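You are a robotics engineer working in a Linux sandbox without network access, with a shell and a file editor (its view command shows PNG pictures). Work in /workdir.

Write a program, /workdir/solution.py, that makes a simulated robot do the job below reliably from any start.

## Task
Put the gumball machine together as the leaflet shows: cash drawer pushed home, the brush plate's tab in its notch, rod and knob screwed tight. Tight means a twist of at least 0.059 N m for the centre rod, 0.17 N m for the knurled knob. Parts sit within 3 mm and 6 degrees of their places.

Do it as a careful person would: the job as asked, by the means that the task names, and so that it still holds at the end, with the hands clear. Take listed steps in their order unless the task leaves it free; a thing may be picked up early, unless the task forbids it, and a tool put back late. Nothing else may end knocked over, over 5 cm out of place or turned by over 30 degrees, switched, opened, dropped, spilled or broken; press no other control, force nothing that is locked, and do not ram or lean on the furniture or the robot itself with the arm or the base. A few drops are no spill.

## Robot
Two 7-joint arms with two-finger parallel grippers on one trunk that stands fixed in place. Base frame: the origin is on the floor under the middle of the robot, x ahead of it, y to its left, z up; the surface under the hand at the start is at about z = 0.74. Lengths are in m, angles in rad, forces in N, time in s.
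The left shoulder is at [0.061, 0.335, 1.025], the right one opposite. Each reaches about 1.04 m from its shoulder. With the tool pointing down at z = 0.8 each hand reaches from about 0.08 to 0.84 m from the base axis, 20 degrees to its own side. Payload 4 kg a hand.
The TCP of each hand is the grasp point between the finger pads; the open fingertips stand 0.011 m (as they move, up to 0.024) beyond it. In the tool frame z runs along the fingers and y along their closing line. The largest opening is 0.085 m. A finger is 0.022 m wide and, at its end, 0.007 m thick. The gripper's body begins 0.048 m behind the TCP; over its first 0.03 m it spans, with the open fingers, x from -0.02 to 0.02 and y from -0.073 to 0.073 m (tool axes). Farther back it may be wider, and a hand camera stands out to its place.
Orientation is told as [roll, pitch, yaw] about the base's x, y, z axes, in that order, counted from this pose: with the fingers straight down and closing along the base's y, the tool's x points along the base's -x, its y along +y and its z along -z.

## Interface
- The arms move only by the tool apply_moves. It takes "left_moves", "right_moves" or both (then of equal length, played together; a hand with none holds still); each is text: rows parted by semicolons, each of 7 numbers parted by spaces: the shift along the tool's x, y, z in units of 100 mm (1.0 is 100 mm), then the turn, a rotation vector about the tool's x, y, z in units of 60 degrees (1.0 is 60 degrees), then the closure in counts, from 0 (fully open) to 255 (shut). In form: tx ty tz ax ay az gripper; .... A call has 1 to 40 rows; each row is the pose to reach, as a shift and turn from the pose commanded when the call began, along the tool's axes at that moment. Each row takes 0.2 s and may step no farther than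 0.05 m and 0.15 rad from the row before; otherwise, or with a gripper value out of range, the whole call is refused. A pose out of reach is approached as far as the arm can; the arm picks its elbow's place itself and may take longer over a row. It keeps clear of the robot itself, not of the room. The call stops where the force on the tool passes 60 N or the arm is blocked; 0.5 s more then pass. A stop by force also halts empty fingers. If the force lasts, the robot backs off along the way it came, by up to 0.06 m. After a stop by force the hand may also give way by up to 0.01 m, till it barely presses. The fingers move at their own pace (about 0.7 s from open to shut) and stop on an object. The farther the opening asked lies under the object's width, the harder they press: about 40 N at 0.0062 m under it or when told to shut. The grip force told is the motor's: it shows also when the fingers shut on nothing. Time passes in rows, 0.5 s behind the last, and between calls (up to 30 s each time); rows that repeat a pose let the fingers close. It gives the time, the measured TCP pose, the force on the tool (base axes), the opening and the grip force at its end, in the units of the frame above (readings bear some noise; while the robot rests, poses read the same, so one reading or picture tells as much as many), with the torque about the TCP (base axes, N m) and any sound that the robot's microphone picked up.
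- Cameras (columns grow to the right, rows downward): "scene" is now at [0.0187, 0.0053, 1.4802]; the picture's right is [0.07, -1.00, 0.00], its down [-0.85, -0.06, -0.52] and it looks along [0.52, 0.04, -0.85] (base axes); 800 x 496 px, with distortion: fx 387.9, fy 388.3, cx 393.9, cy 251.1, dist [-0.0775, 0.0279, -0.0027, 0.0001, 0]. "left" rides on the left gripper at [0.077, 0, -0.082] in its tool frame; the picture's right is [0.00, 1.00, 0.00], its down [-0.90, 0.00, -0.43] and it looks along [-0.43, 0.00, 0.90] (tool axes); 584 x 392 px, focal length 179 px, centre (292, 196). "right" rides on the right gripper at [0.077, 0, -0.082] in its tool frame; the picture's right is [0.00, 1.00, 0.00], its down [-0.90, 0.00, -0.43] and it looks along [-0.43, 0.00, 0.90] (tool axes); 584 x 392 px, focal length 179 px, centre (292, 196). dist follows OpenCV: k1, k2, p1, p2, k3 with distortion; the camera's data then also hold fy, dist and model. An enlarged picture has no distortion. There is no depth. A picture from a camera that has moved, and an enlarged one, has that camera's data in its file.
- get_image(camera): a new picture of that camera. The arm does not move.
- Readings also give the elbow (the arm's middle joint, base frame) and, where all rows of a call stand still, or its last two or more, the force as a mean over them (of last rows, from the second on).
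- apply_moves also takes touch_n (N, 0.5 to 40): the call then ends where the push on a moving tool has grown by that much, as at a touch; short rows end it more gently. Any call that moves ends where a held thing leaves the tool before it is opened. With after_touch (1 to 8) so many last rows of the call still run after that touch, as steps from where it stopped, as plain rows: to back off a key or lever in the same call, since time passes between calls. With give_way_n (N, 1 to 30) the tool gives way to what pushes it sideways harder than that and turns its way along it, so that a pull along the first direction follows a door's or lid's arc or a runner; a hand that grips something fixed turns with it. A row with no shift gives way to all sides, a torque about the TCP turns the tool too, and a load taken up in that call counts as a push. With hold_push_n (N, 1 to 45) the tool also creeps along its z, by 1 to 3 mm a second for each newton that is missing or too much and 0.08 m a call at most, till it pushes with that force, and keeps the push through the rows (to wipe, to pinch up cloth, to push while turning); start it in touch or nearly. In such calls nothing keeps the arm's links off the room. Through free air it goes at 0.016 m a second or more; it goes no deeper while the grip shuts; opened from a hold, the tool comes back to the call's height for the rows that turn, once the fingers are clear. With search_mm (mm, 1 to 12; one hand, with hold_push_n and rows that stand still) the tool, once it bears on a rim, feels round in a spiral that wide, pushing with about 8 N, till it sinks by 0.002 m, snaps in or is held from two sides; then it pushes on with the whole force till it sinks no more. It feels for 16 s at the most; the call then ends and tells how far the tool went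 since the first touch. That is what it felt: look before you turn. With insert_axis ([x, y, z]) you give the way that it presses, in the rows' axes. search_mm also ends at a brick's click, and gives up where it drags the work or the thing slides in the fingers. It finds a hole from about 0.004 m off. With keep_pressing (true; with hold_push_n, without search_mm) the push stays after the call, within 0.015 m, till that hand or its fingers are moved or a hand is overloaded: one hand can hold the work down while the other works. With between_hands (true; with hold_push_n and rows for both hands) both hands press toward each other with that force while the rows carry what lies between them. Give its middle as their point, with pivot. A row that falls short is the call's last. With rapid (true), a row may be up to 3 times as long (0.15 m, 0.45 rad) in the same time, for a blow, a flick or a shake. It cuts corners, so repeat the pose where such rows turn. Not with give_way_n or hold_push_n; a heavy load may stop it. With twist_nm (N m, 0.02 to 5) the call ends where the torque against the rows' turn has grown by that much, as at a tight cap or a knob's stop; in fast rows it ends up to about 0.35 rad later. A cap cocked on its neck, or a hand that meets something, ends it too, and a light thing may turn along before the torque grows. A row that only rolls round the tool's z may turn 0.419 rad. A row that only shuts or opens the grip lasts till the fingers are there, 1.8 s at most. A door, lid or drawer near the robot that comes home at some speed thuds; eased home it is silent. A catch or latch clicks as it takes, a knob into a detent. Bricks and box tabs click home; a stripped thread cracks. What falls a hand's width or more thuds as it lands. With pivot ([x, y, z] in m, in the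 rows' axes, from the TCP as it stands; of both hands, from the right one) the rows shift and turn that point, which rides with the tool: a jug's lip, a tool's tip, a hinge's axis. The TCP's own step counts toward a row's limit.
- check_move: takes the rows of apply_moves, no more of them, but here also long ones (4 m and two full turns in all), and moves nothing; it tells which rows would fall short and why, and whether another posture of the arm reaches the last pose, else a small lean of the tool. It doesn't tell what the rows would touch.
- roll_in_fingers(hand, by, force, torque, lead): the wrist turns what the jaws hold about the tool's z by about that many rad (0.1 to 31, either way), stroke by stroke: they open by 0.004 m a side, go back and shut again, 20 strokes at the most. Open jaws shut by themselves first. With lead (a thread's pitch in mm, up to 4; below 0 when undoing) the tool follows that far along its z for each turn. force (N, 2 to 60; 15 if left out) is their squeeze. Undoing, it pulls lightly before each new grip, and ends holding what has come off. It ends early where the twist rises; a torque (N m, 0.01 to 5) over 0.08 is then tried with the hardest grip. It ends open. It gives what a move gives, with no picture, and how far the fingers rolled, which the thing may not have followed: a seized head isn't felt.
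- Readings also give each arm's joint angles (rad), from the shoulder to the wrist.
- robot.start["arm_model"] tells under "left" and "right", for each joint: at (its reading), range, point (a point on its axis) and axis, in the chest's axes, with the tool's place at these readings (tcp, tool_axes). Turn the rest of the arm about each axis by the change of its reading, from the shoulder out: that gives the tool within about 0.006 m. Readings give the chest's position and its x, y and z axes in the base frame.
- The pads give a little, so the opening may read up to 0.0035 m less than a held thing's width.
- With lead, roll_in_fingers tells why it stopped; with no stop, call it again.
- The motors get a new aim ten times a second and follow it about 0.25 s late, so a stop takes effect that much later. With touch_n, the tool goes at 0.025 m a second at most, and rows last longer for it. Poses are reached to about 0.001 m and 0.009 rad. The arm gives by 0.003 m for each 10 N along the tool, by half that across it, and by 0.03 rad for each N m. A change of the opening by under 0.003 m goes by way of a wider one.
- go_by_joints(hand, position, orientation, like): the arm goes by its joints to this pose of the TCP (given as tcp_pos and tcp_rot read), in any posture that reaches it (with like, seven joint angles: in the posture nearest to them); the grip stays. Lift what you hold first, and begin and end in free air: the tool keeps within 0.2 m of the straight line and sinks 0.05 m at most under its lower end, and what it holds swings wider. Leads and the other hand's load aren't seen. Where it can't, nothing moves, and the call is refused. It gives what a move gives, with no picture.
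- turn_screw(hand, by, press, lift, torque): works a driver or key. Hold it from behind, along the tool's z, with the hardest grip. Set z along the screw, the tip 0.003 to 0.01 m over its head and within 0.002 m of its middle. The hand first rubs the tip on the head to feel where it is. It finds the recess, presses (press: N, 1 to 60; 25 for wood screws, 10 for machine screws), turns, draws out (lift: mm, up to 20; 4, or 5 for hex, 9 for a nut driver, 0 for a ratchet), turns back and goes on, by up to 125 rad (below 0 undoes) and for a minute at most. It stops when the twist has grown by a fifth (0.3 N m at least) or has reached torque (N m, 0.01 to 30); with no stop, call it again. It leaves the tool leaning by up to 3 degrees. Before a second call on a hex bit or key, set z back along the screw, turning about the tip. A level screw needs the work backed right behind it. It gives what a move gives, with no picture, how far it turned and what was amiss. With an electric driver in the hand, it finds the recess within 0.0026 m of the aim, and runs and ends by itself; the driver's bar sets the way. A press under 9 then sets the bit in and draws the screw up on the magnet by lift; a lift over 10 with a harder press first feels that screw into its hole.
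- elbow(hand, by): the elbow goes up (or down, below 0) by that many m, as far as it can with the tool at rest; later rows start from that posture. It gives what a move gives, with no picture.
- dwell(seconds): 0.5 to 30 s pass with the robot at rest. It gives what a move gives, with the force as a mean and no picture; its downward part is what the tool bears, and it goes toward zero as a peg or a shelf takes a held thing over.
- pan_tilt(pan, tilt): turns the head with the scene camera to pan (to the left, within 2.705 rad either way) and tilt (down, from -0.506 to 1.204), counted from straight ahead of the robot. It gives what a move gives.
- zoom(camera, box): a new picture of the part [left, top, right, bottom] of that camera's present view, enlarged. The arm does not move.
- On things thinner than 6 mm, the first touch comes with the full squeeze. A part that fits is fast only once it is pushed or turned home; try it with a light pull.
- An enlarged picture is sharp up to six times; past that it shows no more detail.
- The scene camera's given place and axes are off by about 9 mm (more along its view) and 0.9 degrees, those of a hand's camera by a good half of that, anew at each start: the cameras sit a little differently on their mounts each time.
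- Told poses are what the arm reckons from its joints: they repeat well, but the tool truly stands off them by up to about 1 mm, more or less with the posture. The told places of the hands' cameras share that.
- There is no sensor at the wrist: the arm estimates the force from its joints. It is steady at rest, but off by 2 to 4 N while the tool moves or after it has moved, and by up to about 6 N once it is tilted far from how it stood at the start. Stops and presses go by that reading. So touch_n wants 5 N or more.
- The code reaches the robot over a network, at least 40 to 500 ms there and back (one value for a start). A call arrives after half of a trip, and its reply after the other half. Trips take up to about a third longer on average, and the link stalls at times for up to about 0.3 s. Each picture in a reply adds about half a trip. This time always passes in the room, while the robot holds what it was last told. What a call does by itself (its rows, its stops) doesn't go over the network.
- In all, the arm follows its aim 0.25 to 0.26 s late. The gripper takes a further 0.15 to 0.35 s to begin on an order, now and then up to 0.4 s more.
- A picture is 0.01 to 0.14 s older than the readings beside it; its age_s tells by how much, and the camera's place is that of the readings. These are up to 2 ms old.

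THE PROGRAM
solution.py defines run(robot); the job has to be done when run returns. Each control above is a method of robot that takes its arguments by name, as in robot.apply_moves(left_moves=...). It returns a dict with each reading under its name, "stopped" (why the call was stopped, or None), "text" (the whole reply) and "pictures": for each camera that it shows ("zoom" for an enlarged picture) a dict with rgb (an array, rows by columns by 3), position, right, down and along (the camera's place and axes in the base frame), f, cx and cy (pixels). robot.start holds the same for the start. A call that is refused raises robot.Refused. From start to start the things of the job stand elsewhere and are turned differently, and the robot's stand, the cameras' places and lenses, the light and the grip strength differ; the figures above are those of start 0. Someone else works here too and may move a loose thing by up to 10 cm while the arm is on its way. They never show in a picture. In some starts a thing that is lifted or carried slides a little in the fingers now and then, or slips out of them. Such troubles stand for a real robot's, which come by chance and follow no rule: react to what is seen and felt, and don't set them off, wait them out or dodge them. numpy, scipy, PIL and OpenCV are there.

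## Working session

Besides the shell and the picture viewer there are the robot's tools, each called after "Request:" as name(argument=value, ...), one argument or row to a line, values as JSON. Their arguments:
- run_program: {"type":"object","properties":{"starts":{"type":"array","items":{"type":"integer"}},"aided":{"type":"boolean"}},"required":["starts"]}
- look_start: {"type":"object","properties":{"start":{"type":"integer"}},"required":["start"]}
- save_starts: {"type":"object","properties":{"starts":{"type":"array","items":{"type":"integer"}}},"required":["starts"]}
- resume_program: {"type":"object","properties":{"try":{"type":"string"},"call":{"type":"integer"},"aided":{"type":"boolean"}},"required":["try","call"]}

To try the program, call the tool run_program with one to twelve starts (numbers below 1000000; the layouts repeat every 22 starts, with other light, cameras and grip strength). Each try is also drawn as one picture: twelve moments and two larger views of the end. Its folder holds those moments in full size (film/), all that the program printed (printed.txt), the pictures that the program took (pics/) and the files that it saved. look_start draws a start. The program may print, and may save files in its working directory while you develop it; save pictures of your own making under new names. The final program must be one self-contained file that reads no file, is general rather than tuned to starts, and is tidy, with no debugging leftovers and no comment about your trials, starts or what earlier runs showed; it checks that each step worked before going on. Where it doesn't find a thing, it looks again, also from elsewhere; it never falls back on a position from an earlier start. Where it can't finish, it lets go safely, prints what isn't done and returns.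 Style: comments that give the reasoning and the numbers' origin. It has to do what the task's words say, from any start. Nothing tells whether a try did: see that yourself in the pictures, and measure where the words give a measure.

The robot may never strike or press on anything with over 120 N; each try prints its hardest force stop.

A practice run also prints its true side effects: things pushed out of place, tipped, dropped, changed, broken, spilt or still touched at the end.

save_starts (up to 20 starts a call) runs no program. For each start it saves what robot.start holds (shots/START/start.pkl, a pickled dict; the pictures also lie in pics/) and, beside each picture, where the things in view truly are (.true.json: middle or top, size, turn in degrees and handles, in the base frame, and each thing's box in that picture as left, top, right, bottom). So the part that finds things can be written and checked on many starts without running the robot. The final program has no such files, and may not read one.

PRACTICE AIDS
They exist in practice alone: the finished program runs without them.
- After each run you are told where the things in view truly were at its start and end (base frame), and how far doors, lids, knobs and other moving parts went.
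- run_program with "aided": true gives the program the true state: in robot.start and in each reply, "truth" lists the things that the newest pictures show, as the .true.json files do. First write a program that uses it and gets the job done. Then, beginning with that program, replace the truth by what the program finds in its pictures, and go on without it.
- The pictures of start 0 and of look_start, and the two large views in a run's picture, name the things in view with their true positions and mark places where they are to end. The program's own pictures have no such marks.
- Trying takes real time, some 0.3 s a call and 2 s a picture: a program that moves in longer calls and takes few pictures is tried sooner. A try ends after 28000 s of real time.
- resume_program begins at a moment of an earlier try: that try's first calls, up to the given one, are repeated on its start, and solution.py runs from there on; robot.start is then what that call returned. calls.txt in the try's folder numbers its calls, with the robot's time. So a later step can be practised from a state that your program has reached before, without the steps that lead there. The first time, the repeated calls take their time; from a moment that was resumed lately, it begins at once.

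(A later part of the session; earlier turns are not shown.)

```bash
cd /workdir; ls; ls src dev | head -100; wc -l src/*; cat dev/mk.sh
```

```text
dev
pics
runs
shots
solution.py
src
start0
dev:
_res.py
byc.py
d1.py
e1.py
e10.py
e11.py
e12.py
e2.py
e3.py
e4.py
e5.py
e6.py
e7.py
e8.py
e9.py
ed.py
edit_a.py
edit_b.py
edit_c.py
edit_d.py
edit_e.py
edit_f.py
edit_g.py
edit_h.py
final_049.py
g1.py
g2.py
g3.py
g4.py
g5.py
hook.py
kin.py
lay.py
lib0.py
lib1.py
lib2.py
lv.py
maps.pkl
meas.py
mk.sh
mkres.sh
models.py
mos.py
p1.py
p2.py
src_021
src_031
src_039
src_046
src_049
src_mid
sum.sh
t1.py
t10.py
t2.py
t3.py
t4.py
t5.py
t6.py
t7.py
t8.py
t9.py
v1.py
v10.py
v11.py
v12.py
v13.py
v14.py
v15.py
v16.py
v17.py
v18.py
v19.py
v2.py
v20.py
v21.py
v22.py
v23.py
v24.py
v3.py
v4.py
v5.py
v6.py
v7.py
v8.py
v9.py
vt.py
x1.py
x10.py
x2.py
x3.py
x4.py
x5.py
x5k.py
x6.py
x7.py
x8.py
x9.py

   107 src/s1_base.py
   203 src/s2_shapes.py
   226 src/s3_view.py
   167 src/s4_find.py
   256 src/s5_arm.py
   462 src/s6_plan.py
   336 src/s7_scout.py
   441 src/s8_job.py
  2198 total
#!/bin/sh
cd /workdir; cat src/s?_*.py > solution.py; [ "$1" = final ] || cat dev/hook.py $1 >> solution.py; python3 -m pyflakes solution.py 2>/dev/null; python3 -c "import solution"; wc -l solution.py
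```

```bash
cd /workdir; cat src/s8*
```

```text
# ---------------------------------------------------------------- the job

BASE = dict(ring='rod', lid='rod', knob='lid')      # what a part is lined up with, if not the body
RUN_UP = dict(rod=0.012, globe=0.014, ring=0.018)   # these come down far before they can touch
# Two parts can catch on a ledge: the plate with its tab beside the notch, where it has a degree of
# play, and the ring with its hub on the rod's hexagon, where it has 1.2 mm. For each, the ledge's
# height over the seat, and the x, y and turns that lead off it.
LEDGES = dict(plate=(0.0047, [(0, 0, turn) for turn in (0, 0.05, -0.05, 0.05, -0.05, 0)]),
              ring=(0.0035, [(0, 0, 0), *(0.0008 * unit(np.arange(12) * np.pi / 3)), (0, 0, 0)]))
# The twists to screw to: well over the 0.059 and 0.17 N m asked, since the arm only estimates them.
TWIST = dict(rod=0.12, knob=0.26)
TOUCH = 6           # N; the estimated force wanders by 2 to 4
DEEP = 0.0015       # a part that stops within this of its seat's height is down
SETBACKS = 14       # so many failed steps are made up for


class Job(Scout):
    """Handles the parts."""

    def __init__(self, robot):
        super().__init__(robot)
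        self.done = []          # the parts that are checked to be home
        self.site = None        # the body's frame, once that and the drawer's way are fit for work
        # A picture with nothing to fit in it makes the numerics fail; that too calls for a new look.
        self.failures = (Setback, robot.Refused, ValueError, cv2.error)

    # ------------------------------------------------------------ picking up and setting down

    def grasp(self, name, plan):
        """Closes the fingers on a thing, after a last look at it."""
        arm, shape, grip, known = plan.arm, SHAPES[name], GRIPS[name], self.things[name]
        arm.set_fingers(grip.opening)
        self.go(arm, backed(plan.grip, BACK))
        view = arm.view(surroundings(shape, known, 0.012))
        view.focus(known, self.things)
        part = settle_on(view, shape, known, 0.009, np.pi / 6 if name == 'rod' else 0.2)
        if name in self.fallen:
            part = self.propped(view, name, part)
        if view.match(shape, part)[0] < (LIKELY if lying(part) else SURE):
            raise Setback(f'the {name} is no longer where it was', name)
        self.note(name, part)
        pose = pose_of(part @ np.linalg.inv(known) @ tool_frame(plan.grip), plan.grip[3])
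        arm.move(backed(pose, BACK - 0.01), speed=0.05)
        arm.exit = [backed(pose, BACK)]
        if arm.move(pose, speed=0.025, touch=TOUCH + 2):
            raise Setback(f'the fingers met something at the {name}', name, part)
        arm.set_fingers(0)
        if abs(arm.opening - grip.width) > 0.0035:
            raise Setback(f'the fingers shut to {arm.opening / MM:.0f} mm at the {name}', name, part)
        arm.load, arm.held = name, np.linalg.inv(arm.tool) @ part

    def pick(self, name, plan):
        """Grasps a part and lifts it clear. One that has fallen may be wedged, and is lifted by touch."""
        arm = plan.arm
        self.grasp(name, plan)
        part = self.things[name]
        rise = rise_of(name, part)
        if self.over_machine(name, part):
            rise = max(rise, TABLE + HOVER[name] - part[2, 3])
        if arm.move(shifted(arm.pose, rise * UP), speed=0.08, touch=2 * TOUCH * (name in self.fallen)):
            self.let_go(arm)
            raise Setback(f'the {name} is stuck', name, part)
        arm.exit = []
        self.fallen.discard(name)

    def look_in_hand(self, arm):
        """Measures how the part sits in the fingers. As a rule it has only been pushed to their
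        middle. If it has slid, that was along the pads or about their closing line."""
        name, shape, grip = arm.load, SHAPES[arm.load], GRIPS[arm.load]
        slack = shape.height - grip.low     # it can sink by this before it is lost
        view = arm.view(np.vstack([surroundings(shape, arm.tool @ arm.held, 0.008) - z * UP for z in (0, slack / 2)]))
        if name == 'rod':       # its flats sink into the pads; what lies between, no finger hides
            shape, view.hidden = shape.strip(arm.held[1, :3], 4.5), np.zeros_like(view.hidden)
        across, point = arm.tool[:3, 1], np.array(grip.point)
        part = before = moved(arm.tool @ arm.held, np.r_[-put(arm.held, point)[1] * across, 0, 0, 0])
        if view.match(shape, before)[1] > 0.15:     # from over the drawer's box, the fingers hide more
            level = np.r_[SLIDE, TURN[:shape.period > 0]]
            steady = view.fit(shape, before, level)
            swung = [turned(before, put(before, point), angle * across)
                     for angle in steps(0.5, min(0.05, 0.002 / shape.height))]
            shifts = np.array([x * np.cross(across, UP) - z * UP
                               for x, z in product(steps(0.012, 0.001), np.arange(-0.002, slack, 0.002))])
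            starts = [steady, *(view.search(shape, some, shifts, 0.001) for some in np.array_split(swung, 21))]
            fits = [view.fit(shape, start, np.r_[level, LIFT, [np.r_[0, 0, 0, across]]]) for start in starts]
            # Nothing slides upward, but for the few mm that a picture leaves open.
            slid = view.best(shape, [steady, *(fit for fit in fits if put(fit - before, point)[2] < 0.003)])
            part = slid if view.evidence(shape, slid) > 1.1 * view.evidence(shape, steady) + 6 else steady
            if view.match(shape, part)[0] < FAINT:
                raise Setback(f'the {name} does not show in the fingers')
        arm.held = np.linalg.inv(arm.tool) @ part

    def lower(self, arm, goal, run_up=np.inf, beyond=0.002):
        """Lowers the held part to this frame by touch. Returns how far it stays above it."""
        end = arm.pose_for(goal, arm.held)
        if arm.pose[2] - end[2] < run_up + MM or not arm.move(shifted(end, run_up * UP), touch=TOUCH + 2):
            arm.move(shifted(end, -beyond * UP), speed=0.012, touch=TOUCH)
        return (arm.tool @ arm.held)[2, 3] - goal[2, 3]

    def let_go(self, arm):
        """Opens the fingers and draws them back."""
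        name = arm.load
        arm.release(GRIPS[name].opening)
        arm.exit = [backed(arm.pose, BACK)]
        arm.leave()

    def set_down(self, arm, goal, height=RAISE):
        """Sets the held part down from this height. Returns whether the place was free."""
        name = arm.load
        self.go(arm, arm.in_reach(shifted(arm.pose_for(goal, arm.held), height * UP)))
        with suppress(Setback):     # it is set down by touch all the same
            self.look_in_hand(arm)
        arm.exit = [arm.pose]
        if self.lower(arm, goal, 0.018) > 0.008:
            arm.leave()
            return False
        self.note(name, goal)
        self.let_go(arm)
        return True

    def put_back(self, arm):
        """Sets the held part down after a setback. If the machine may stand elsewhere now, the
        part comes down from above its height."""
        top = max(self.things[name][2, 3] + SHAPES[name].height for name in ('body', *self.mounted))
        height, taken = top - TABLE + 0.02 if 'body' in self.doubted else RAISE, []
        for _ in range(3):
            plan = self.planner.refuge(arm, self.things, taken)
            if not plan:
                break
            if 'body' in self.doubted:
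                arm.move(arm.in_reach(np.r_[arm.pose[:2], max(plan.grip[2] + height, arm.pose[2]), arm.pose[3:]]))
            if self.set_down(arm, plan.goal, height):
                return
            taken.append(plan.goal[:3, 3])
        raise Setback(f'there is no free place for the {arm.load}')

    def set_aside(self, name, lanes, site):
        """Takes a part to a better place, and turns it toward upright if it has tipped over."""
        tipped = lean_of(self.things[name]) > TIPPED
        plan = self.planner.aside(name, self.things, lanes, site)
        if not plan:
            raise Setback(f'no hand can take the {name} to a free place', name)
        self.pick(name, plan)
        if not self.set_down(plan.arm, plan.goal):
            raise Setback(f'something is in the way of the {name}')
        if tipped:      # it may have swung in the fingers, and tipped again
            self.doubt(name, plan.goal)

    def shift_body(self, site):
        """Drags the body by its post. The pads can't be trusted with all its 18 N, and only keep it
        from tipping if the way is within 35 degrees of their closing line."""
        body = self.things['body']
        shift = site[:3, 3] - body[:3, 3]
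        plans = []
        for plan in self.planner.grips('body', body, self.things):
            poses = [shifted(plan.grip, shift / 2), shifted(plan.grip, shift), backed(shifted(plan.grip, shift), BACK)]
            cost = self.planner.price(plan.arm, poses, hand_lumps(GRIPS['body'].opening), without(self.things, 'body'))
            plans.append(plan._replace(cost=plan.cost + cost + 3 * (unit(plan.grip[3]) @ shift / norm(shift)) ** 2))
        plan = best_of(plans)
        if not plan:
            raise Setback('no hand can move the body', 'body')
        arm = plan.arm
        self.grasp('body', plan)
        arm.exit = []
        lift = 0.007 * UP       # the arm gives by this, and bears half the weight
        start = shifted(arm.pose, lift)
        for goal in [start, *between(start, shifted(start, site[:3, 3] - self.things['body'][:3, 3]), 0.025, 1)]:
            arm.move(goal, speed=0.03)
            if arm.real[2] > goal[2]:       # as the body tips, its post rises
                break
        arm.move(shifted(arm.pose, -lift), speed=0.03)
        self.note('body', site)
        self.let_go(arm)
        if not self.inspect('body', site):
            raise Setback('the body has not arrived', 'body')

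    def prepare(self):
        """Brings the body where the hands can work on it, and clears the drawer's way."""
        site, lanes, blockers = self.planner.site(without(self.things, *self.mounted))
        self.done = []      # a drawer that is in already has to be checked again
        if blockers:
            self.set_aside(blockers[0], lanes, site)
        elif apart(site, self.things['body']) > MM:
            self.shift_body(site)
        else:
            self.site = site

    # ------------------------------------------------------------ mounting

    def sight(self, arm, name, hover):
        """Carries the part near its hovering frame, and measures it and what it goes onto.
        Returns the body's frame, centred on that."""
        base = BASE.get(name, 'body')
        shape, known = MOUNTED[base], self.things[base]
        self.go(arm, self.planner.sighting(arm, arm.pose_for(hover, arm.held), base, self.things))
        self.look_in_hand(arm)
        view = arm.view(surroundings(shape, known, 0.008))
        view.focus(known, without(self.things, name))
        view.hidden |= arm.shadow(view, arm.tool)
        seen = settle_on(view, shape, known, 0.006, np.inf if base == 'rod' else 0.06)
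        if view.match(shape, seen)[0] < LIKELY:
            raise Setback('the machine is no longer where it was', 'body')
        if base == 'body':
            self.note('body', seen)
        return upright(seen[:2, 3], yaw_of(self.things['body']))

    def pass_ledge(self, arm, seat):
        """Lowers the part till it just brushes its ledge, and moves it about there while it sinks
        by 2 mm. Pressed harder on the ledge, it would tip in the fingers."""
        height, moves = LEDGES[arm.load]
        stops = [seat @ upright((x, y), turn, height - depth)
                 for (x, y, turn), depth in zip(moves, np.linspace(-0.0005, 0.0015, len(moves)))]
        if self.lower(arm, stops[0], RUN_UP.get(arm.load, np.inf), beyond=0) < DEEP:
            poses = [arm.pose_for(stop, arm.held) for stop in stops]
            arm.play([pose for a, b in zip(poses, poses[1:]) for pose in between(a, b, 1, 0.02)])

    def put_on(self, name, plan):
        """Lowers the held part over the machine's axis till it is seated, or bears on its thread."""
        arm, yaw = plan.arm, yaw_of(plan.goal) - yaw_of(self.things['body'])
        # A plate that has jammed has turned in the fingers, which its camera can't always see.
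        for _ in range(1 if name == 'plate' else 3):
            base = self.sight(arm, name, seat_of(name, self.things['body'], HOVER[name], yaw=yaw))
            if name == 'knob' and not self.coaxial(arm):
                raise Setback('the knob sits askew in the fingers')
            hover, seat = arm.pose_for(seat_of(name, base, HOVER[name], yaw=yaw), arm.held), landing_of(name, base, yaw)
            self.go(arm, hover)
            arm.exit = [hover]
            if name in LEDGES:
                self.pass_ledge(arm, seat)
            short = self.lower(arm, seat, RUN_UP.get(name, np.inf))
            if short > DEEP and name not in LEDGES:
                arm.press([arm.pose] * 2, 6, search_mm=3)
                short = (arm.tool @ arm.held)[2, 3] - seat[2, 3]
            if short < DEEP:
                self.things[name] = seat
                self.mounted.append(name)
                return
            arm.leave()
        raise Setback(f'the {name} does not go down')

    @staticmethod
    def coaxial(arm):
        """Whether the held part would run true when the wrist turns, and is still well in the grip."""
        grip = GRIPS[arm.load]
        off = put(arm.held, grip.low * UP) - fingertip(grip.width) * UP
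        return norm(off[:2]) < 0.0012 and abs(off[2]) < 0.008 and arm.held[2, 2] < -np.cos(0.03)

    def sits_right(self, arm, name):
        """Whether this arm's camera shows the part level on its seat."""
        shape, seat = MOUNTED[name], self.things[name]
        view = arm.view(surroundings(shape, seat, 0.01))
        view.focus(seat, self.things)
        level = settle_on(view, shape, seat, 0.003, np.inf if name == 'rod' else 0.1)
        if view.match(shape, level)[0] < SURE or loosened(view, shape, level) is not level:
            return False
        self.things[name] = level
        return True

    def check(self, arm, name):
        """Looks at a mounted part from the hand that has let go of it and, in doubt, from elsewhere."""
        top = put(self.things[name], SHAPES[name].height * UP)
        if not (arm and self.sits_right(arm, name) or self.sits_right(self.look_at(top), name)):
            raise Setback(f'the {name} does not sit right', name)

    def screw(self, arm, name):
        """Turns a part home with the fingers. It is tight when the twist is reached twice, and
        the second time without turning further."""
        arm.exit = [shifted(arm.pose, BACK * UP)]
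        left, was_tight = 2 * np.pi * (THREAD[name] + 0.004) / PITCH, False
        for _ in range(12):
            rolled, tight = arm.roll(3 if was_tight else 14, TWIST[name])
            if tight and was_tight and abs(rolled) < 0.2:
                arm.release(GRIPS[name].opening)
                arm.leave()
                self.things[name] = seat_of(name, upright(arm.pose[:2]))
                return
            left, was_tight = left - abs(rolled), tight
            if left < 0:
                break
        raise Setback(f'the {name} does not get tight', name)

    def regrip(self, name):
        """Takes hold of a part that stands on its thread, from straight above."""
        plan = self.planner.screwing(name, self.things)
        if not plan:
            raise Setback(f'no hand can turn the {name}', 'body')
        self.grasp(name, plan)
        return plan.arm

    def put_drawer_in(self, arm):
        """Lands the drawer's end on the plinth's lip, and slides it in as far as the hand can."""
        name = 'drawer'
        for lift in (0.0005, 0.0015, -0.0005):      # the slot is 2.4 mm higher than the drawer
            body = self.sight(arm, name, seat_of(name, self.things['body'], HOVER[name] + 0.03, DRAWER_CLEAR))
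            clear, over, lip, inside = (
                arm.pose_for(seat_of(name, body, height, out), arm.held)
                for height, out in ((HOVER[name], DRAWER_CLEAR), (HOVER[name], DRAWER_LIP),
                                    (SEAT[name] + lift, DRAWER_LIP), (SEAT[name] + lift, DRAWER_IN)))
            self.go(arm, clear)
            arm.exit = [clear]
            if not arm.move(over, speed=0.025, touch=TOUCH + 2):
                arm.move(lip, speed=0.02)
                arm.exit = [lip, clear]
                arm.move(inside, speed=0.02, touch=TOUCH + 2)
            if norm((arm.real - inside)[:2]) < 0.008:
                self.things[name] = seat_of(name, body, out=DRAWER_IN)
                self.mounted.append(name)
                return
            arm.leave()
        raise Setback('the drawer does not go in')

    def drawer_gap(self, arm):
        """How far the drawer stands out, from a picture of it and the body."""
        body = self.things['body']
        front = MOUNTED['drawer']
        view = arm.view(np.r_[surroundings(SHAPES['body'], body, 0.005),
                              put(seat_of('drawer', body, out=DRAWER_IN + 0.01), front.hull)])
        body = settle_on(view, SHAPES['body'], body, 0.006, 0.06)
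        home = seat_of('drawer', body)
        drawer = view.search(front, [home], np.arange(-0.003, 0.045, MM)[:, None] * home[:3, 0], MM)
        drawer = view.fit(front, drawer, SLIDE)
        if min(view.match(SHAPES['body'], body)[0], view.match(front, drawer)[0]) < LIKELY:
            raise Setback('the drawer does not show in the body', 'body')
        self.note('body', body)
        self.things['drawer'] = drawer
        return (drawer - home)[:3, 3] @ home[:3, 0]

    def push_drawer_home(self):
        """Pushes the drawer's handle with shut fingertips, till a picture shows no gap."""
        plan = self.planner.pushing(self.things)
        if not plan:
            raise Setback('no hand can push the drawer', 'body')
        arm, planned = plan.arm, self.things['body']
        for beyond in (0.0005, 0.0015, 0.003, None):
            arm.set_fingers(0.085)
            gap = self.drawer_gap(self.look_at(put(planned, np.array([0.07, 0, 0.03])), [arm]))
            if gap < MM:
                return
            if beyond is None:
                raise Setback('the drawer does not go home')
            out = self.things['body'][:3, 0]
            end = pose_of(self.things['body'] @ np.linalg.inv(planned) @ tool_frame(plan.grip), plan.grip[3])
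            start = shifted(end, (gap + 0.008) * out)
            arm.set_fingers(0)
            self.go(arm, shifted(start, 0.06 * UP))
            arm.exit = [arm.pose]
            if arm.move(start, speed=0.025, touch=TOUCH + 2):
                raise Setback('the fingers met something before the drawer', 'body')
            arm.exit = [start, *arm.exit]
            arm.move(shifted(end, -beyond * out), speed=0.012, touch=TOUCH + 3)
            arm.leave()

    def mount(self, name):
        """Takes the next step with this part."""
        arm, part = None, self.things[name]
        if name not in self.mounted:
            plan = self.planner.direct(name, part, self.things) if lean_of(part) < TIPPED else None
            if not plan:
                self.set_aside(name, np.zeros((0, 5)), self.things['body'])
                return
            arm = plan.arm
            self.pick(name, plan)
            if name == 'drawer':
                self.put_drawer_in(arm)
            else:
                self.put_on(name, plan)
            if name not in THREAD or not self.coaxial(arm):
                self.let_go(arm)
        if name in THREAD:
            arm = arm if arm and arm.load else self.regrip(name)
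            self.screw(arm, name)
        if name == 'drawer':
            self.push_drawer_home()
        else:
            self.check(arm, name)
        self.done.append(name)

    # ------------------------------------------------------------ the whole

    def step(self):
        self.survey()
        if self.scene_error:
            for arm in self.arms:
                if not arm.calibrated:
                    self.calibrate(arm)
            self.calibrate_scene()
        # Till the wheel covers its post, a body that has been moved can be brought back.
        elif self.site is None or len(self.mounted) < 2 and apart(self.site, self.things['body']) > 0.015:
            self.prepare()
        else:
            self.mount(ORDER[len(self.done)])

    def free_hands(self):
        """Backs out, and sets down what is held."""
        for arm in self.arms:
            if arm.load in ('body', *self.mounted):
                self.let_go(arm)
            elif arm.load:
                arm.leave()
                self.put_back(arm)
            elif arm.exit or arm.closure == 255:
                arm.set_fingers(min(arm.opening + 0.012, 0.085))
                arm.leave()

    def work(self):
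        setbacks = 0
        for _ in range(40 + SETBACKS):
            try:
                self.free_hands()
                if len(self.done) == len(ORDER):
                    self.park()
                    return
                self.step()
            except self.failures as setback:
                print(f'Trying again: {setback}.')
                if getattr(setback, 'lost', None):
                    self.doubt(setback.lost, setback.dropped)
                setbacks += 1
                if setbacks > SETBACKS:
                    break
        raise GiveUp('too many steps have failed')

    def retire(self):
        """Sets down what is held and takes the hands away, as far as that is possible."""
        for _ in range(3):
            with suppress(*self.failures):
                self.free_hands()
                self.park()
                return
        print('The hands could not be cleared.')


def run(robot):
    job = Job(robot)
    try:
        job.work()
        print('The gumball machine is put together.')
    except GiveUp as reason:
        print(f'Giving up: {reason}. Not done: {", ".join(ORDER[len(job.done):])}.')
        job.retire()
```

```bash
cd /workdir; cat src/s1* src/s2*
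```

```text
"""Puts the gumball machine together.

The leaflet's order is drawer, wheel, brush plate, rod, globe, top ring, lid, knob.

Seeing:   every part is a small model of its edges. The scene camera finds the parts roughly.
          The hand cameras, whose mounts are first measured on a part, fit the edges to a few
          tenths of a millimetre: on the table, in the fingers and on the machine.
Planning: for each part a hand, a grip and a way are chosen that are in reach and clear of the
          other things. Where there is none, the part is first set down at a better place. The
          body is brought nearer if a hand could not work over it.
Mounting: parts go on by touch. Depth and a picture have to agree that a part is home before
          the next one is fetched.
Mishaps:  a part that has been moved, or has slipped out of the fingers, is looked for again. If
          it has tipped over, it is stood up before it is mounted.

Lengths are in m and angles in rad, but for the part models, which are in mm.
"""
from collections import namedtuple
from contextlib import suppress
from copy import copy
from functools import cached_property
from itertools import product

import cv2
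import numpy as np
from scipy.optimize import least_squares
from scipy.spatial.transform import Rotation

TABLE = 0.740       # height of the table top
MM = 0.001
UP = np.array([0.0, 0.0, 1.0])
LEVEL = 0.045       # a part that leans less counts as level: under half of the 6 degrees allowed
TIPPED = 0.6        # one that leans more has tipped over
norm = np.linalg.norm


class Setback(Exception):
    """A step has failed, and may be tried again after a new look. lost: a thing whose place is no
    longer known. dropped: its last frame, if it may have fallen or tipped from there."""

    def __init__(self, text, lost=None, dropped=None):
        super().__init__(text)
        self.lost, self.dropped = lost, dropped


class GiveUp(Exception):
    """The job cannot go on."""


def wrap(angle, period=2 * np.pi):
    return (angle + period / 2) % period - period / 2


def unit(angle):
    """The level direction at this angle (or directions, at these angles)."""
    return np.stack([np.cos(angle), np.sin(angle), np.zeros_like(angle)], axis=-1)


def spin(rotvec):
    return cv2.Rodrigues(np.asarray(rotvec, float))[0]


def frame(origin, axes):
    result = np.eye(4)
    result[:3, :3], result[:3, 3] = axes, origin
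    return result


def upright(xy, yaw=0.0, z=TABLE):
    """The frame of a part that stands level. Its origin is the middle of its foot."""
    return frame([xy[0], xy[1], z], spin(UP * yaw))


def moved(pose, change):
    """The frame, shifted by change[:3] and turned about its origin by change[3:] (base axes)."""
    return frame(pose[:3, 3] + change[:3], spin(change[3:]) @ pose[:3, :3])


def turned(pose, point, rotvec):
    """The frame, turned about this point."""
    return frame(point, spin(rotvec)) @ frame(-point, np.eye(3)) @ pose


def put(pose, points):
    return points @ pose[:3, :3].T + pose[:3, 3]


def yaw_of(pose):
    return np.arctan2(pose[1, 0] - pose[0, 1], pose[0, 0] + pose[1, 1])


def lean_of(pose):
    return np.arccos(np.clip(pose[2, 2], -1, 1))


def lying(pose):
    return TIPPED < lean_of(pose) < np.pi - TIPPED


def apart(a, b):
    """The level distance between two frames."""
    return norm(a[:2, 3] - b[:2, 3])


def corners(x0, x1, y0, y1, z0, z1):
    return np.array(list(product((x0, x1), (y0, y1), (z0, z1))), float)


# ---------------------------------------------------------------- the parts

def arc(radius, z, first=0, last=360, step=3):
    """Points and directions of a level circle or a piece of one."""
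    count = max(int(np.radians(last - first) * radius / step), (last - first) // 30, 2)
    angles = np.radians(first + (last - first) * (np.arange(count) + 0.5) / count)
    return np.c_[radius * unit(angles) + z * UP, unit(angles + np.pi / 2)]


def line(*stops, step=3):
    """Points and directions of straight edges from stop to stop."""
    pieces = []
    for a, b in zip(np.array(stops, float), np.array(stops[1:], float)):
        count = max(2, int(norm(b - a) / step))
        along = (np.arange(count)[:, None] + 1) / (count + 1)
        pieces.append(np.c_[a + (b - a) * along, np.tile((b - a) / norm(b - a), (count, 1))])
    return np.vstack(pieces)


def oblong(x0, x1, y0, y1, z):
    return line((x0, y0, z), (x1, y0, z), (x1, y1, z), (x0, y1, z), (x0, y0, z))


def hexagon(radius, z):
    return line(*(radius * unit(np.radians(30 + 60 * np.arange(7.0))) + z * UP), step=1.5)


class Shape:
    """What a camera can see of a part, in the part's own frame.

    edges:  arcs and lines.
    walls:  (radius, bottom, top) of round walls, whose outline depends on the viewpoint.
    ball:   (radius, middle's height, bottom, top) of a round belly, likewise.
    chrome: the polished walls of a round part that may come to lie on its side.
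    bore:   the radius of a hole in the foot, which only shows from well below.
    tubes:  (inner radius, outer radius, bottom, top), and
    blocks: (x0, x1, y0, y1, bottom, top): the solids that hide edges behind them.
    period: the turn after which it looks the same; 0 for any turn.
    flip:   the x about which it looks nearly the same after half a turn, if any.
    colour: its class in View.colours, and patch: (radius, height) of a disc that shows it.
    falls:  the leans in which it may come to lie after a fall, and can be stood up from.
    faint:  how clearly its edges show, if less than those of the others.
    """

    def __init__(self, edges, walls=(), ball=None, chrome=(), bore=None, tubes=(), blocks=(),
                 period=0.0, flip=None, colour=None, patch=None, falls=(), faint=1.0):
        self.fixed, self.walls, self.ball, self.chrome = np.vstack(edges), walls, ball, chrome
        self.bore, self.tubes, self.blocks, self.period = bore, tubes, blocks, period
        self.flip, self.colour, self.patch, self.faint = flip, colour, patch, faint
        circle = unit(np.arange(16) * np.pi / 8)
        self.solids = [corners(*block) * MM for block in blocks]
        self.solids += [np.r_[r * circle + low * UP, r * circle + high * UP] * MM
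                        for *_, r, low, high in (*tubes, *walls * bool(ball))]
        if ball:
            radius, middle, low, high = ball
            self.solids.append(np.vstack([np.sqrt(radius ** 2 - (z - middle) ** 2) * circle + z * UP
                                          for z in np.linspace(low, high, 10)]) * MM)
        self.hull = np.vstack(self.solids)
        self.height = self.hull[:, 2].max()
        self.radius = norm(self.hull[:, :2], axis=1).max()
        self.middle = self.height / 2 * UP
        self.rests = [self.laid(spin([0, lean, 0])) for lean in (0, *falls)]
        # For planning, upright columns: middle x and y, half length and width, rounding, top.
        columns = [((x0 + x1) / 2, (y0 + y1) / 2, (x1 - x0) / 2, (y1 - y0) / 2, 0, top)
                   for x0, x1, y0, y1, _, top in blocks]
        columns += [(0, 0, 0, 0, r, top) for *_, r, _, top in (*tubes, *walls)]
        if ball:
            columns += [(0, 0, 0, 0, ball[0] * np.cos(a), ball[1] + ball[0] * np.sin(a + 0.35))
                        for a in (0, 0.35, 0.7)]
        self.columns = np.array(columns) * MM

    def laid(self, axes):
        """The part's frame when it rests with these axes on the ground, its middle over the origin."""
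        return frame(-axes @ self.middle * [1, 1, 0] - (self.hull @ axes[2]).min() * UP, axes)

    def ground(self, pose):
        """The level frame under the part's middle, at the height of its lowest point."""
        return upright(put(pose, self.middle), z=put(pose, self.hull)[:, 2].min())

    def spread(self, pose):
        """How far the part reaches over the ground from its middle."""
        return norm((put(pose, self.hull) - put(pose, self.middle))[:, :2], axis=1).max()

    def strip(self, direction, reach):
        """The shape without the edges that lie farther than this (mm) from its axis, that way."""
        shape = copy(self)
        shape.fixed = self.fixed[abs(self.fixed[:, :3] @ direction) < reach]
        return shape

    def edges(self, pose, camera):
        """The points and directions (own frame, m) of the edges that the camera's place sees."""
        eye = (camera - pose[:3, 3]) @ pose[:3, :3] / MM
        found, facing = [self.fixed], np.arctan2(eye[1], eye[0])
        walls = [(np.arccos(wall[0] / norm(eye[:2])), *wall) for wall in self.walls if norm(eye[:2]) > wall[0]]
        if self.chrome and lying(pose):
            # Such a wall only shows where it mirrors what is above the table: for 45 degrees on both
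            # sides of the direction halfway between the eye's and straight up.
            facing += wrap(np.arctan2(pose[2, 1], pose[2, 0]) - facing) / 2
            walls = [(np.pi / 4, *wall) for wall in self.chrome]
            found = [self.fixed[abs(wrap(np.arctan2(self.fixed[:, 1], self.fixed[:, 0]) - facing)) < np.pi / 4]]
        for (half, radius, low, high), side in product(walls, (-1, 1)):
            foot = radius * unit(facing + side * half)
            found.append(line(foot + low * UP, foot + high * UP))
        if self.ball:
            radius, middle, low, high = self.ball
            sight = eye - middle * UP
            share = radius / norm(sight)
            axes = np.linalg.svd(sight[None])[2][[1, 2, 0]]
            ring = arc(radius * np.sqrt(1 - share ** 2), 0)
            ring = np.c_[ring[:, :3] @ axes + sight * share ** 2 + middle * UP, ring[:, 3:] @ axes]
            found.append(ring[(ring[:, 2] > low) & (ring[:, 2] < high)])
        if self.bore and eye[2] < -0.4 * norm(eye):
            found.append(arc(self.bore, 0, step=1))
        found = np.vstack(found)
        rays = eye - found[:, :3]
        rays /= norm(rays, axis=1, keepdims=True)
        x, y, z = (found[:, None, :3] + rays[:, None] * np.geomspace(1.5, 130, 40)[:, None]).T
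        r = np.hypot(x, y)
        skin = 0.4      # so that an edge isn't hidden by the solid that it belongs to
        hidden = np.zeros(x.shape, bool)
        for inner, outer, low, high in self.tubes:
            hidden |= ((r > inner + skin * (inner > 0)) & (r < outer - skin)
                       & (z > low) & (z < high - skin))
        for x0, x1, y0, y1, low, high in self.blocks:
            hidden |= ((x > x0 + skin) & (x < x1 - skin) & (y > y0 + skin) & (y < y1 - skin)
                       & (z > low) & (z < high - skin))
        # An edge seen nearly end on is short in the picture, so its points are thinned out.
        crowded = np.arange(len(found)) * 0.618 % 1 > 1.5 * norm(np.cross(rays, found[:, 3:]), axis=1)
        found = found[~hidden.any(axis=0) & ~crowded]
        return found[:, :3] * MM, found[:, 3:]


# All sizes are measured in hand-camera pictures. Chrome sides mirror the table, so chrome parts
# are known mainly by their top edges.
SHAPES = dict(
    # The body's x points out of the drawer's slot, its -y to the notch and the coin handle.
    body=Shape([arc(48, 100.7), arc(42.6, 98.9),                                # chrome rim
                arc(37.3, 93.7, -80, 260),                                      # ledge, with the notch
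                oblong(-49.5, 49.5, -49.5, 49.5, 77.3), oblong(-57.2, 57.2, -57.2, 57.2, 11),
                line((49.5, -26.5, 13), (49.5, -26.5, 36), (49.5, 26.5, 36), (49.5, 26.5, 13)),   # slot
                line((-28.7, -52.8, 34), (28.7, -52.8, 34), (28.7, -52.8, 75.7),
                     (-28.7, -52.8, 75.7), (-28.7, -52.8, 34)),                 # coin plate
                oblong(-18.6, 18.6, -69.5, -62, 57.5)],                         # coin handle
               tubes=[(37.3, 48, 77, 94), (42.7, 48, 94, 100)],
               blocks=[(-57.5, 57.5, -57.5, 57.5, 0, 11), (-49.5, 49.5, -49.5, 49.5, 0, 77),
                       (-18.6, 18.6, -69.5, -62, 47, 57)],
               period=2 * np.pi, colour='red', patch=(55, 45)),
    # The drawer's x points to its handle.
    drawer=Shape([line((25.8, -24.7, 21.6), (-50, -24.7, 21.6)), line((25.8, 24.7, 21.6), (-50, 24.7, 21.6)),
                  line((-52, -22.7, 20), (-52, 22.7, 20)),
                  line((25.8, -22.1, 21.6), (-48, -22.1, 21.6), (-48, 22.1, 21.6), (25.8, 22.1, 21.6)),
                  line((25.8, -24.7, 0), (-52, -24.7, 0), (-52, 24.7, 0), (25.8, 24.7, 0)),
                  oblong(25.8, 28.3, -27.8, 27.8, 24.9),
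                  line((28.3, -27.8, 24.9), (28.3, -27.8, 0), (28.3, 27.8, 0), (28.3, 27.8, 24.9)),
                  line((28.3, -6, 20.4), (51, -6, 20.4), (51, 6, 20.4), (28.3, 6, 20.4))],
                 blocks=[(-52, 25.8, -24.7, 24.7, 0, 21), (25.8, 28.3, -27.8, 27.8, 0, 24.9),
                         (28.3, 52, -6, 6, 4, 20)],
                 period=2 * np.pi, flip=-12, colour='black', patch=(27, 12)),
    wheel=Shape([arc(36.55, 11), arc(36.55, 0), arc(12, 25.5), arc(7.4, 25.5)],
                tubes=[(0, 36.5, 0, 11), (7.4, 12, 11, 25.5)], colour='white', patch=(35, 11)),
    # The plate's -y points to its tab.
    plate=Shape([arc(36.4, 3, -80, 260), arc(32.2, 3, -18, 198), arc(16.5, 14.1), arc(12.4, 14.1),
                 line((-5.3, -36, 3), (-5.3, -42, 3), (5.3, -42, 3), (5.3, -36, 3)),
                 line((17, -6.1, 3), (30, -10.8, 3)), line((-17, -6.1, 3), (-30, -10.8, 3))],
                tubes=[(32.3, 36.4, 0, 3), (12.4, 16.5, 0, 14)],
                period=2 * np.pi, colour='pale', patch=(35, 3)),
    rod=Shape([arc(2, 135, step=0.6), hexagon(6.85, 106), hexagon(6.85, 0),
               *(line(6.85 * unit(a), 6.85 * unit(a) + 106 * UP, step=4) for a in np.radians(30 + 60 * np.arange(6)))],
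              walls=[(3, 107, 134)], tubes=[(0, 6.1, 0, 106), (0, 3, 106, 135)],
              period=np.pi / 3, colour='other', patch=(30, 115), falls=[np.pi / 2], faint=0.8),
    block=Shape([oblong(-35, 35, -30, 30, 11.7), oblong(-35, 35, -30, 30, 0)],
                blocks=[(-35, 35, -30, 30, 0, 11.7)], period=np.pi, colour='wood', patch=(32, 12)),
    # A globe that has tipped over rests anywhere on its belly, at most till its neck touches.
    globe=Shape([arc(26.1, 111.5), arc(23, 113), arc(39, 0.3)],
                walls=[(41.5, 0, 8), (26.1, 100, 113)], ball=(57.7, 47.8, 8, 98),
                colour='glass', patch=(52, 48), falls=[1.27, 1.59, 1.9, 2.16], faint=0.8),
    ring=Shape([arc(29.8, 13), arc(29.8, 0), arc(21.9, 13), arc(12, 13), arc(8.1, 13)],
               walls=[(29.8, 0, 13)], tubes=[(22, 29.8, 0, 13)], colour='black', patch=(29, 10)),
    lid=Shape([arc(33.9, 5.9), arc(33.9, 0), arc(11, 26), arc(3.6, 26)],
              tubes=[(0, 34, 0, 6), (0, 29, 6, 11), (0, 21, 11, 15), (0, 11, 15, 26)],
              colour='red', patch=(33, 8)),
    knob=Shape([arc(12.28, 4.1), arc(12.28, 14.1), arc(10.45, 16.9), arc(8, 0)],
               walls=[(12.28, 4.1, 14.1)], chrome=[(12.28, 4.1, 14.1), (8, 0, 4.1)], bore=3.15,
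               tubes=[(0, 8, 0, 4.6), (0, 12.3, 4.1, 14.1), (0, 10.5, 13.6, 17.3)],
               colour='pale', patch=(11, 16), falls=[np.pi / 2, np.pi]))
# What still shows of a part once it is in the machine.
MOUNTED = dict(
    SHAPES,
    drawer=Shape([oblong(25.8, 28.3, -27.8, 27.8, 24.9),
                  line((28.3, -27.8, 24.9), (28.3, -27.8, 0), (28.3, 27.8, 0), (28.3, 27.8, 24.9)),
                  line((28.3, -6, 20.4), (51, -6, 20.4), (51, 6, 20.4), (28.3, 6, 20.4))],
                 blocks=[(25.8, 28.3, -27.8, 27.8, 0, 24.9), (28.3, 52, -6, 6, 4, 20)], period=2 * np.pi),
    wheel=Shape([arc(36.55, 11), arc(12, 25.5), arc(7.4, 25.5)],
                tubes=[(7.4, 12, 11, 25.5), (37.3, 48, 0, 16), (42.7, 48, 16, 22)]),
    rod=Shape([arc(2, 135, step=1), hexagon(6.85, 106)], walls=[(3, 107, 134)],
              tubes=[(0, 6.1, 0, 106), (0, 3, 106, 135)], period=np.pi / 3, faint=0.7))
# The top of the body's coin handle, and the air on both sides of it.
HANDLE, FLANKS = (Shape([line((x0, y, 57.5), (x1, y, 57.5)) for x0, x1 in spans for y in (-64, -66, -68)],
                        tubes=SHAPES['body'].tubes, blocks=SHAPES['body'].blocks[:2])
                  for spans in ([(-17, 17)], [(-34, -22), (22, 34)]))
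PEG = 0.012     # the rod stands this high on its block
```

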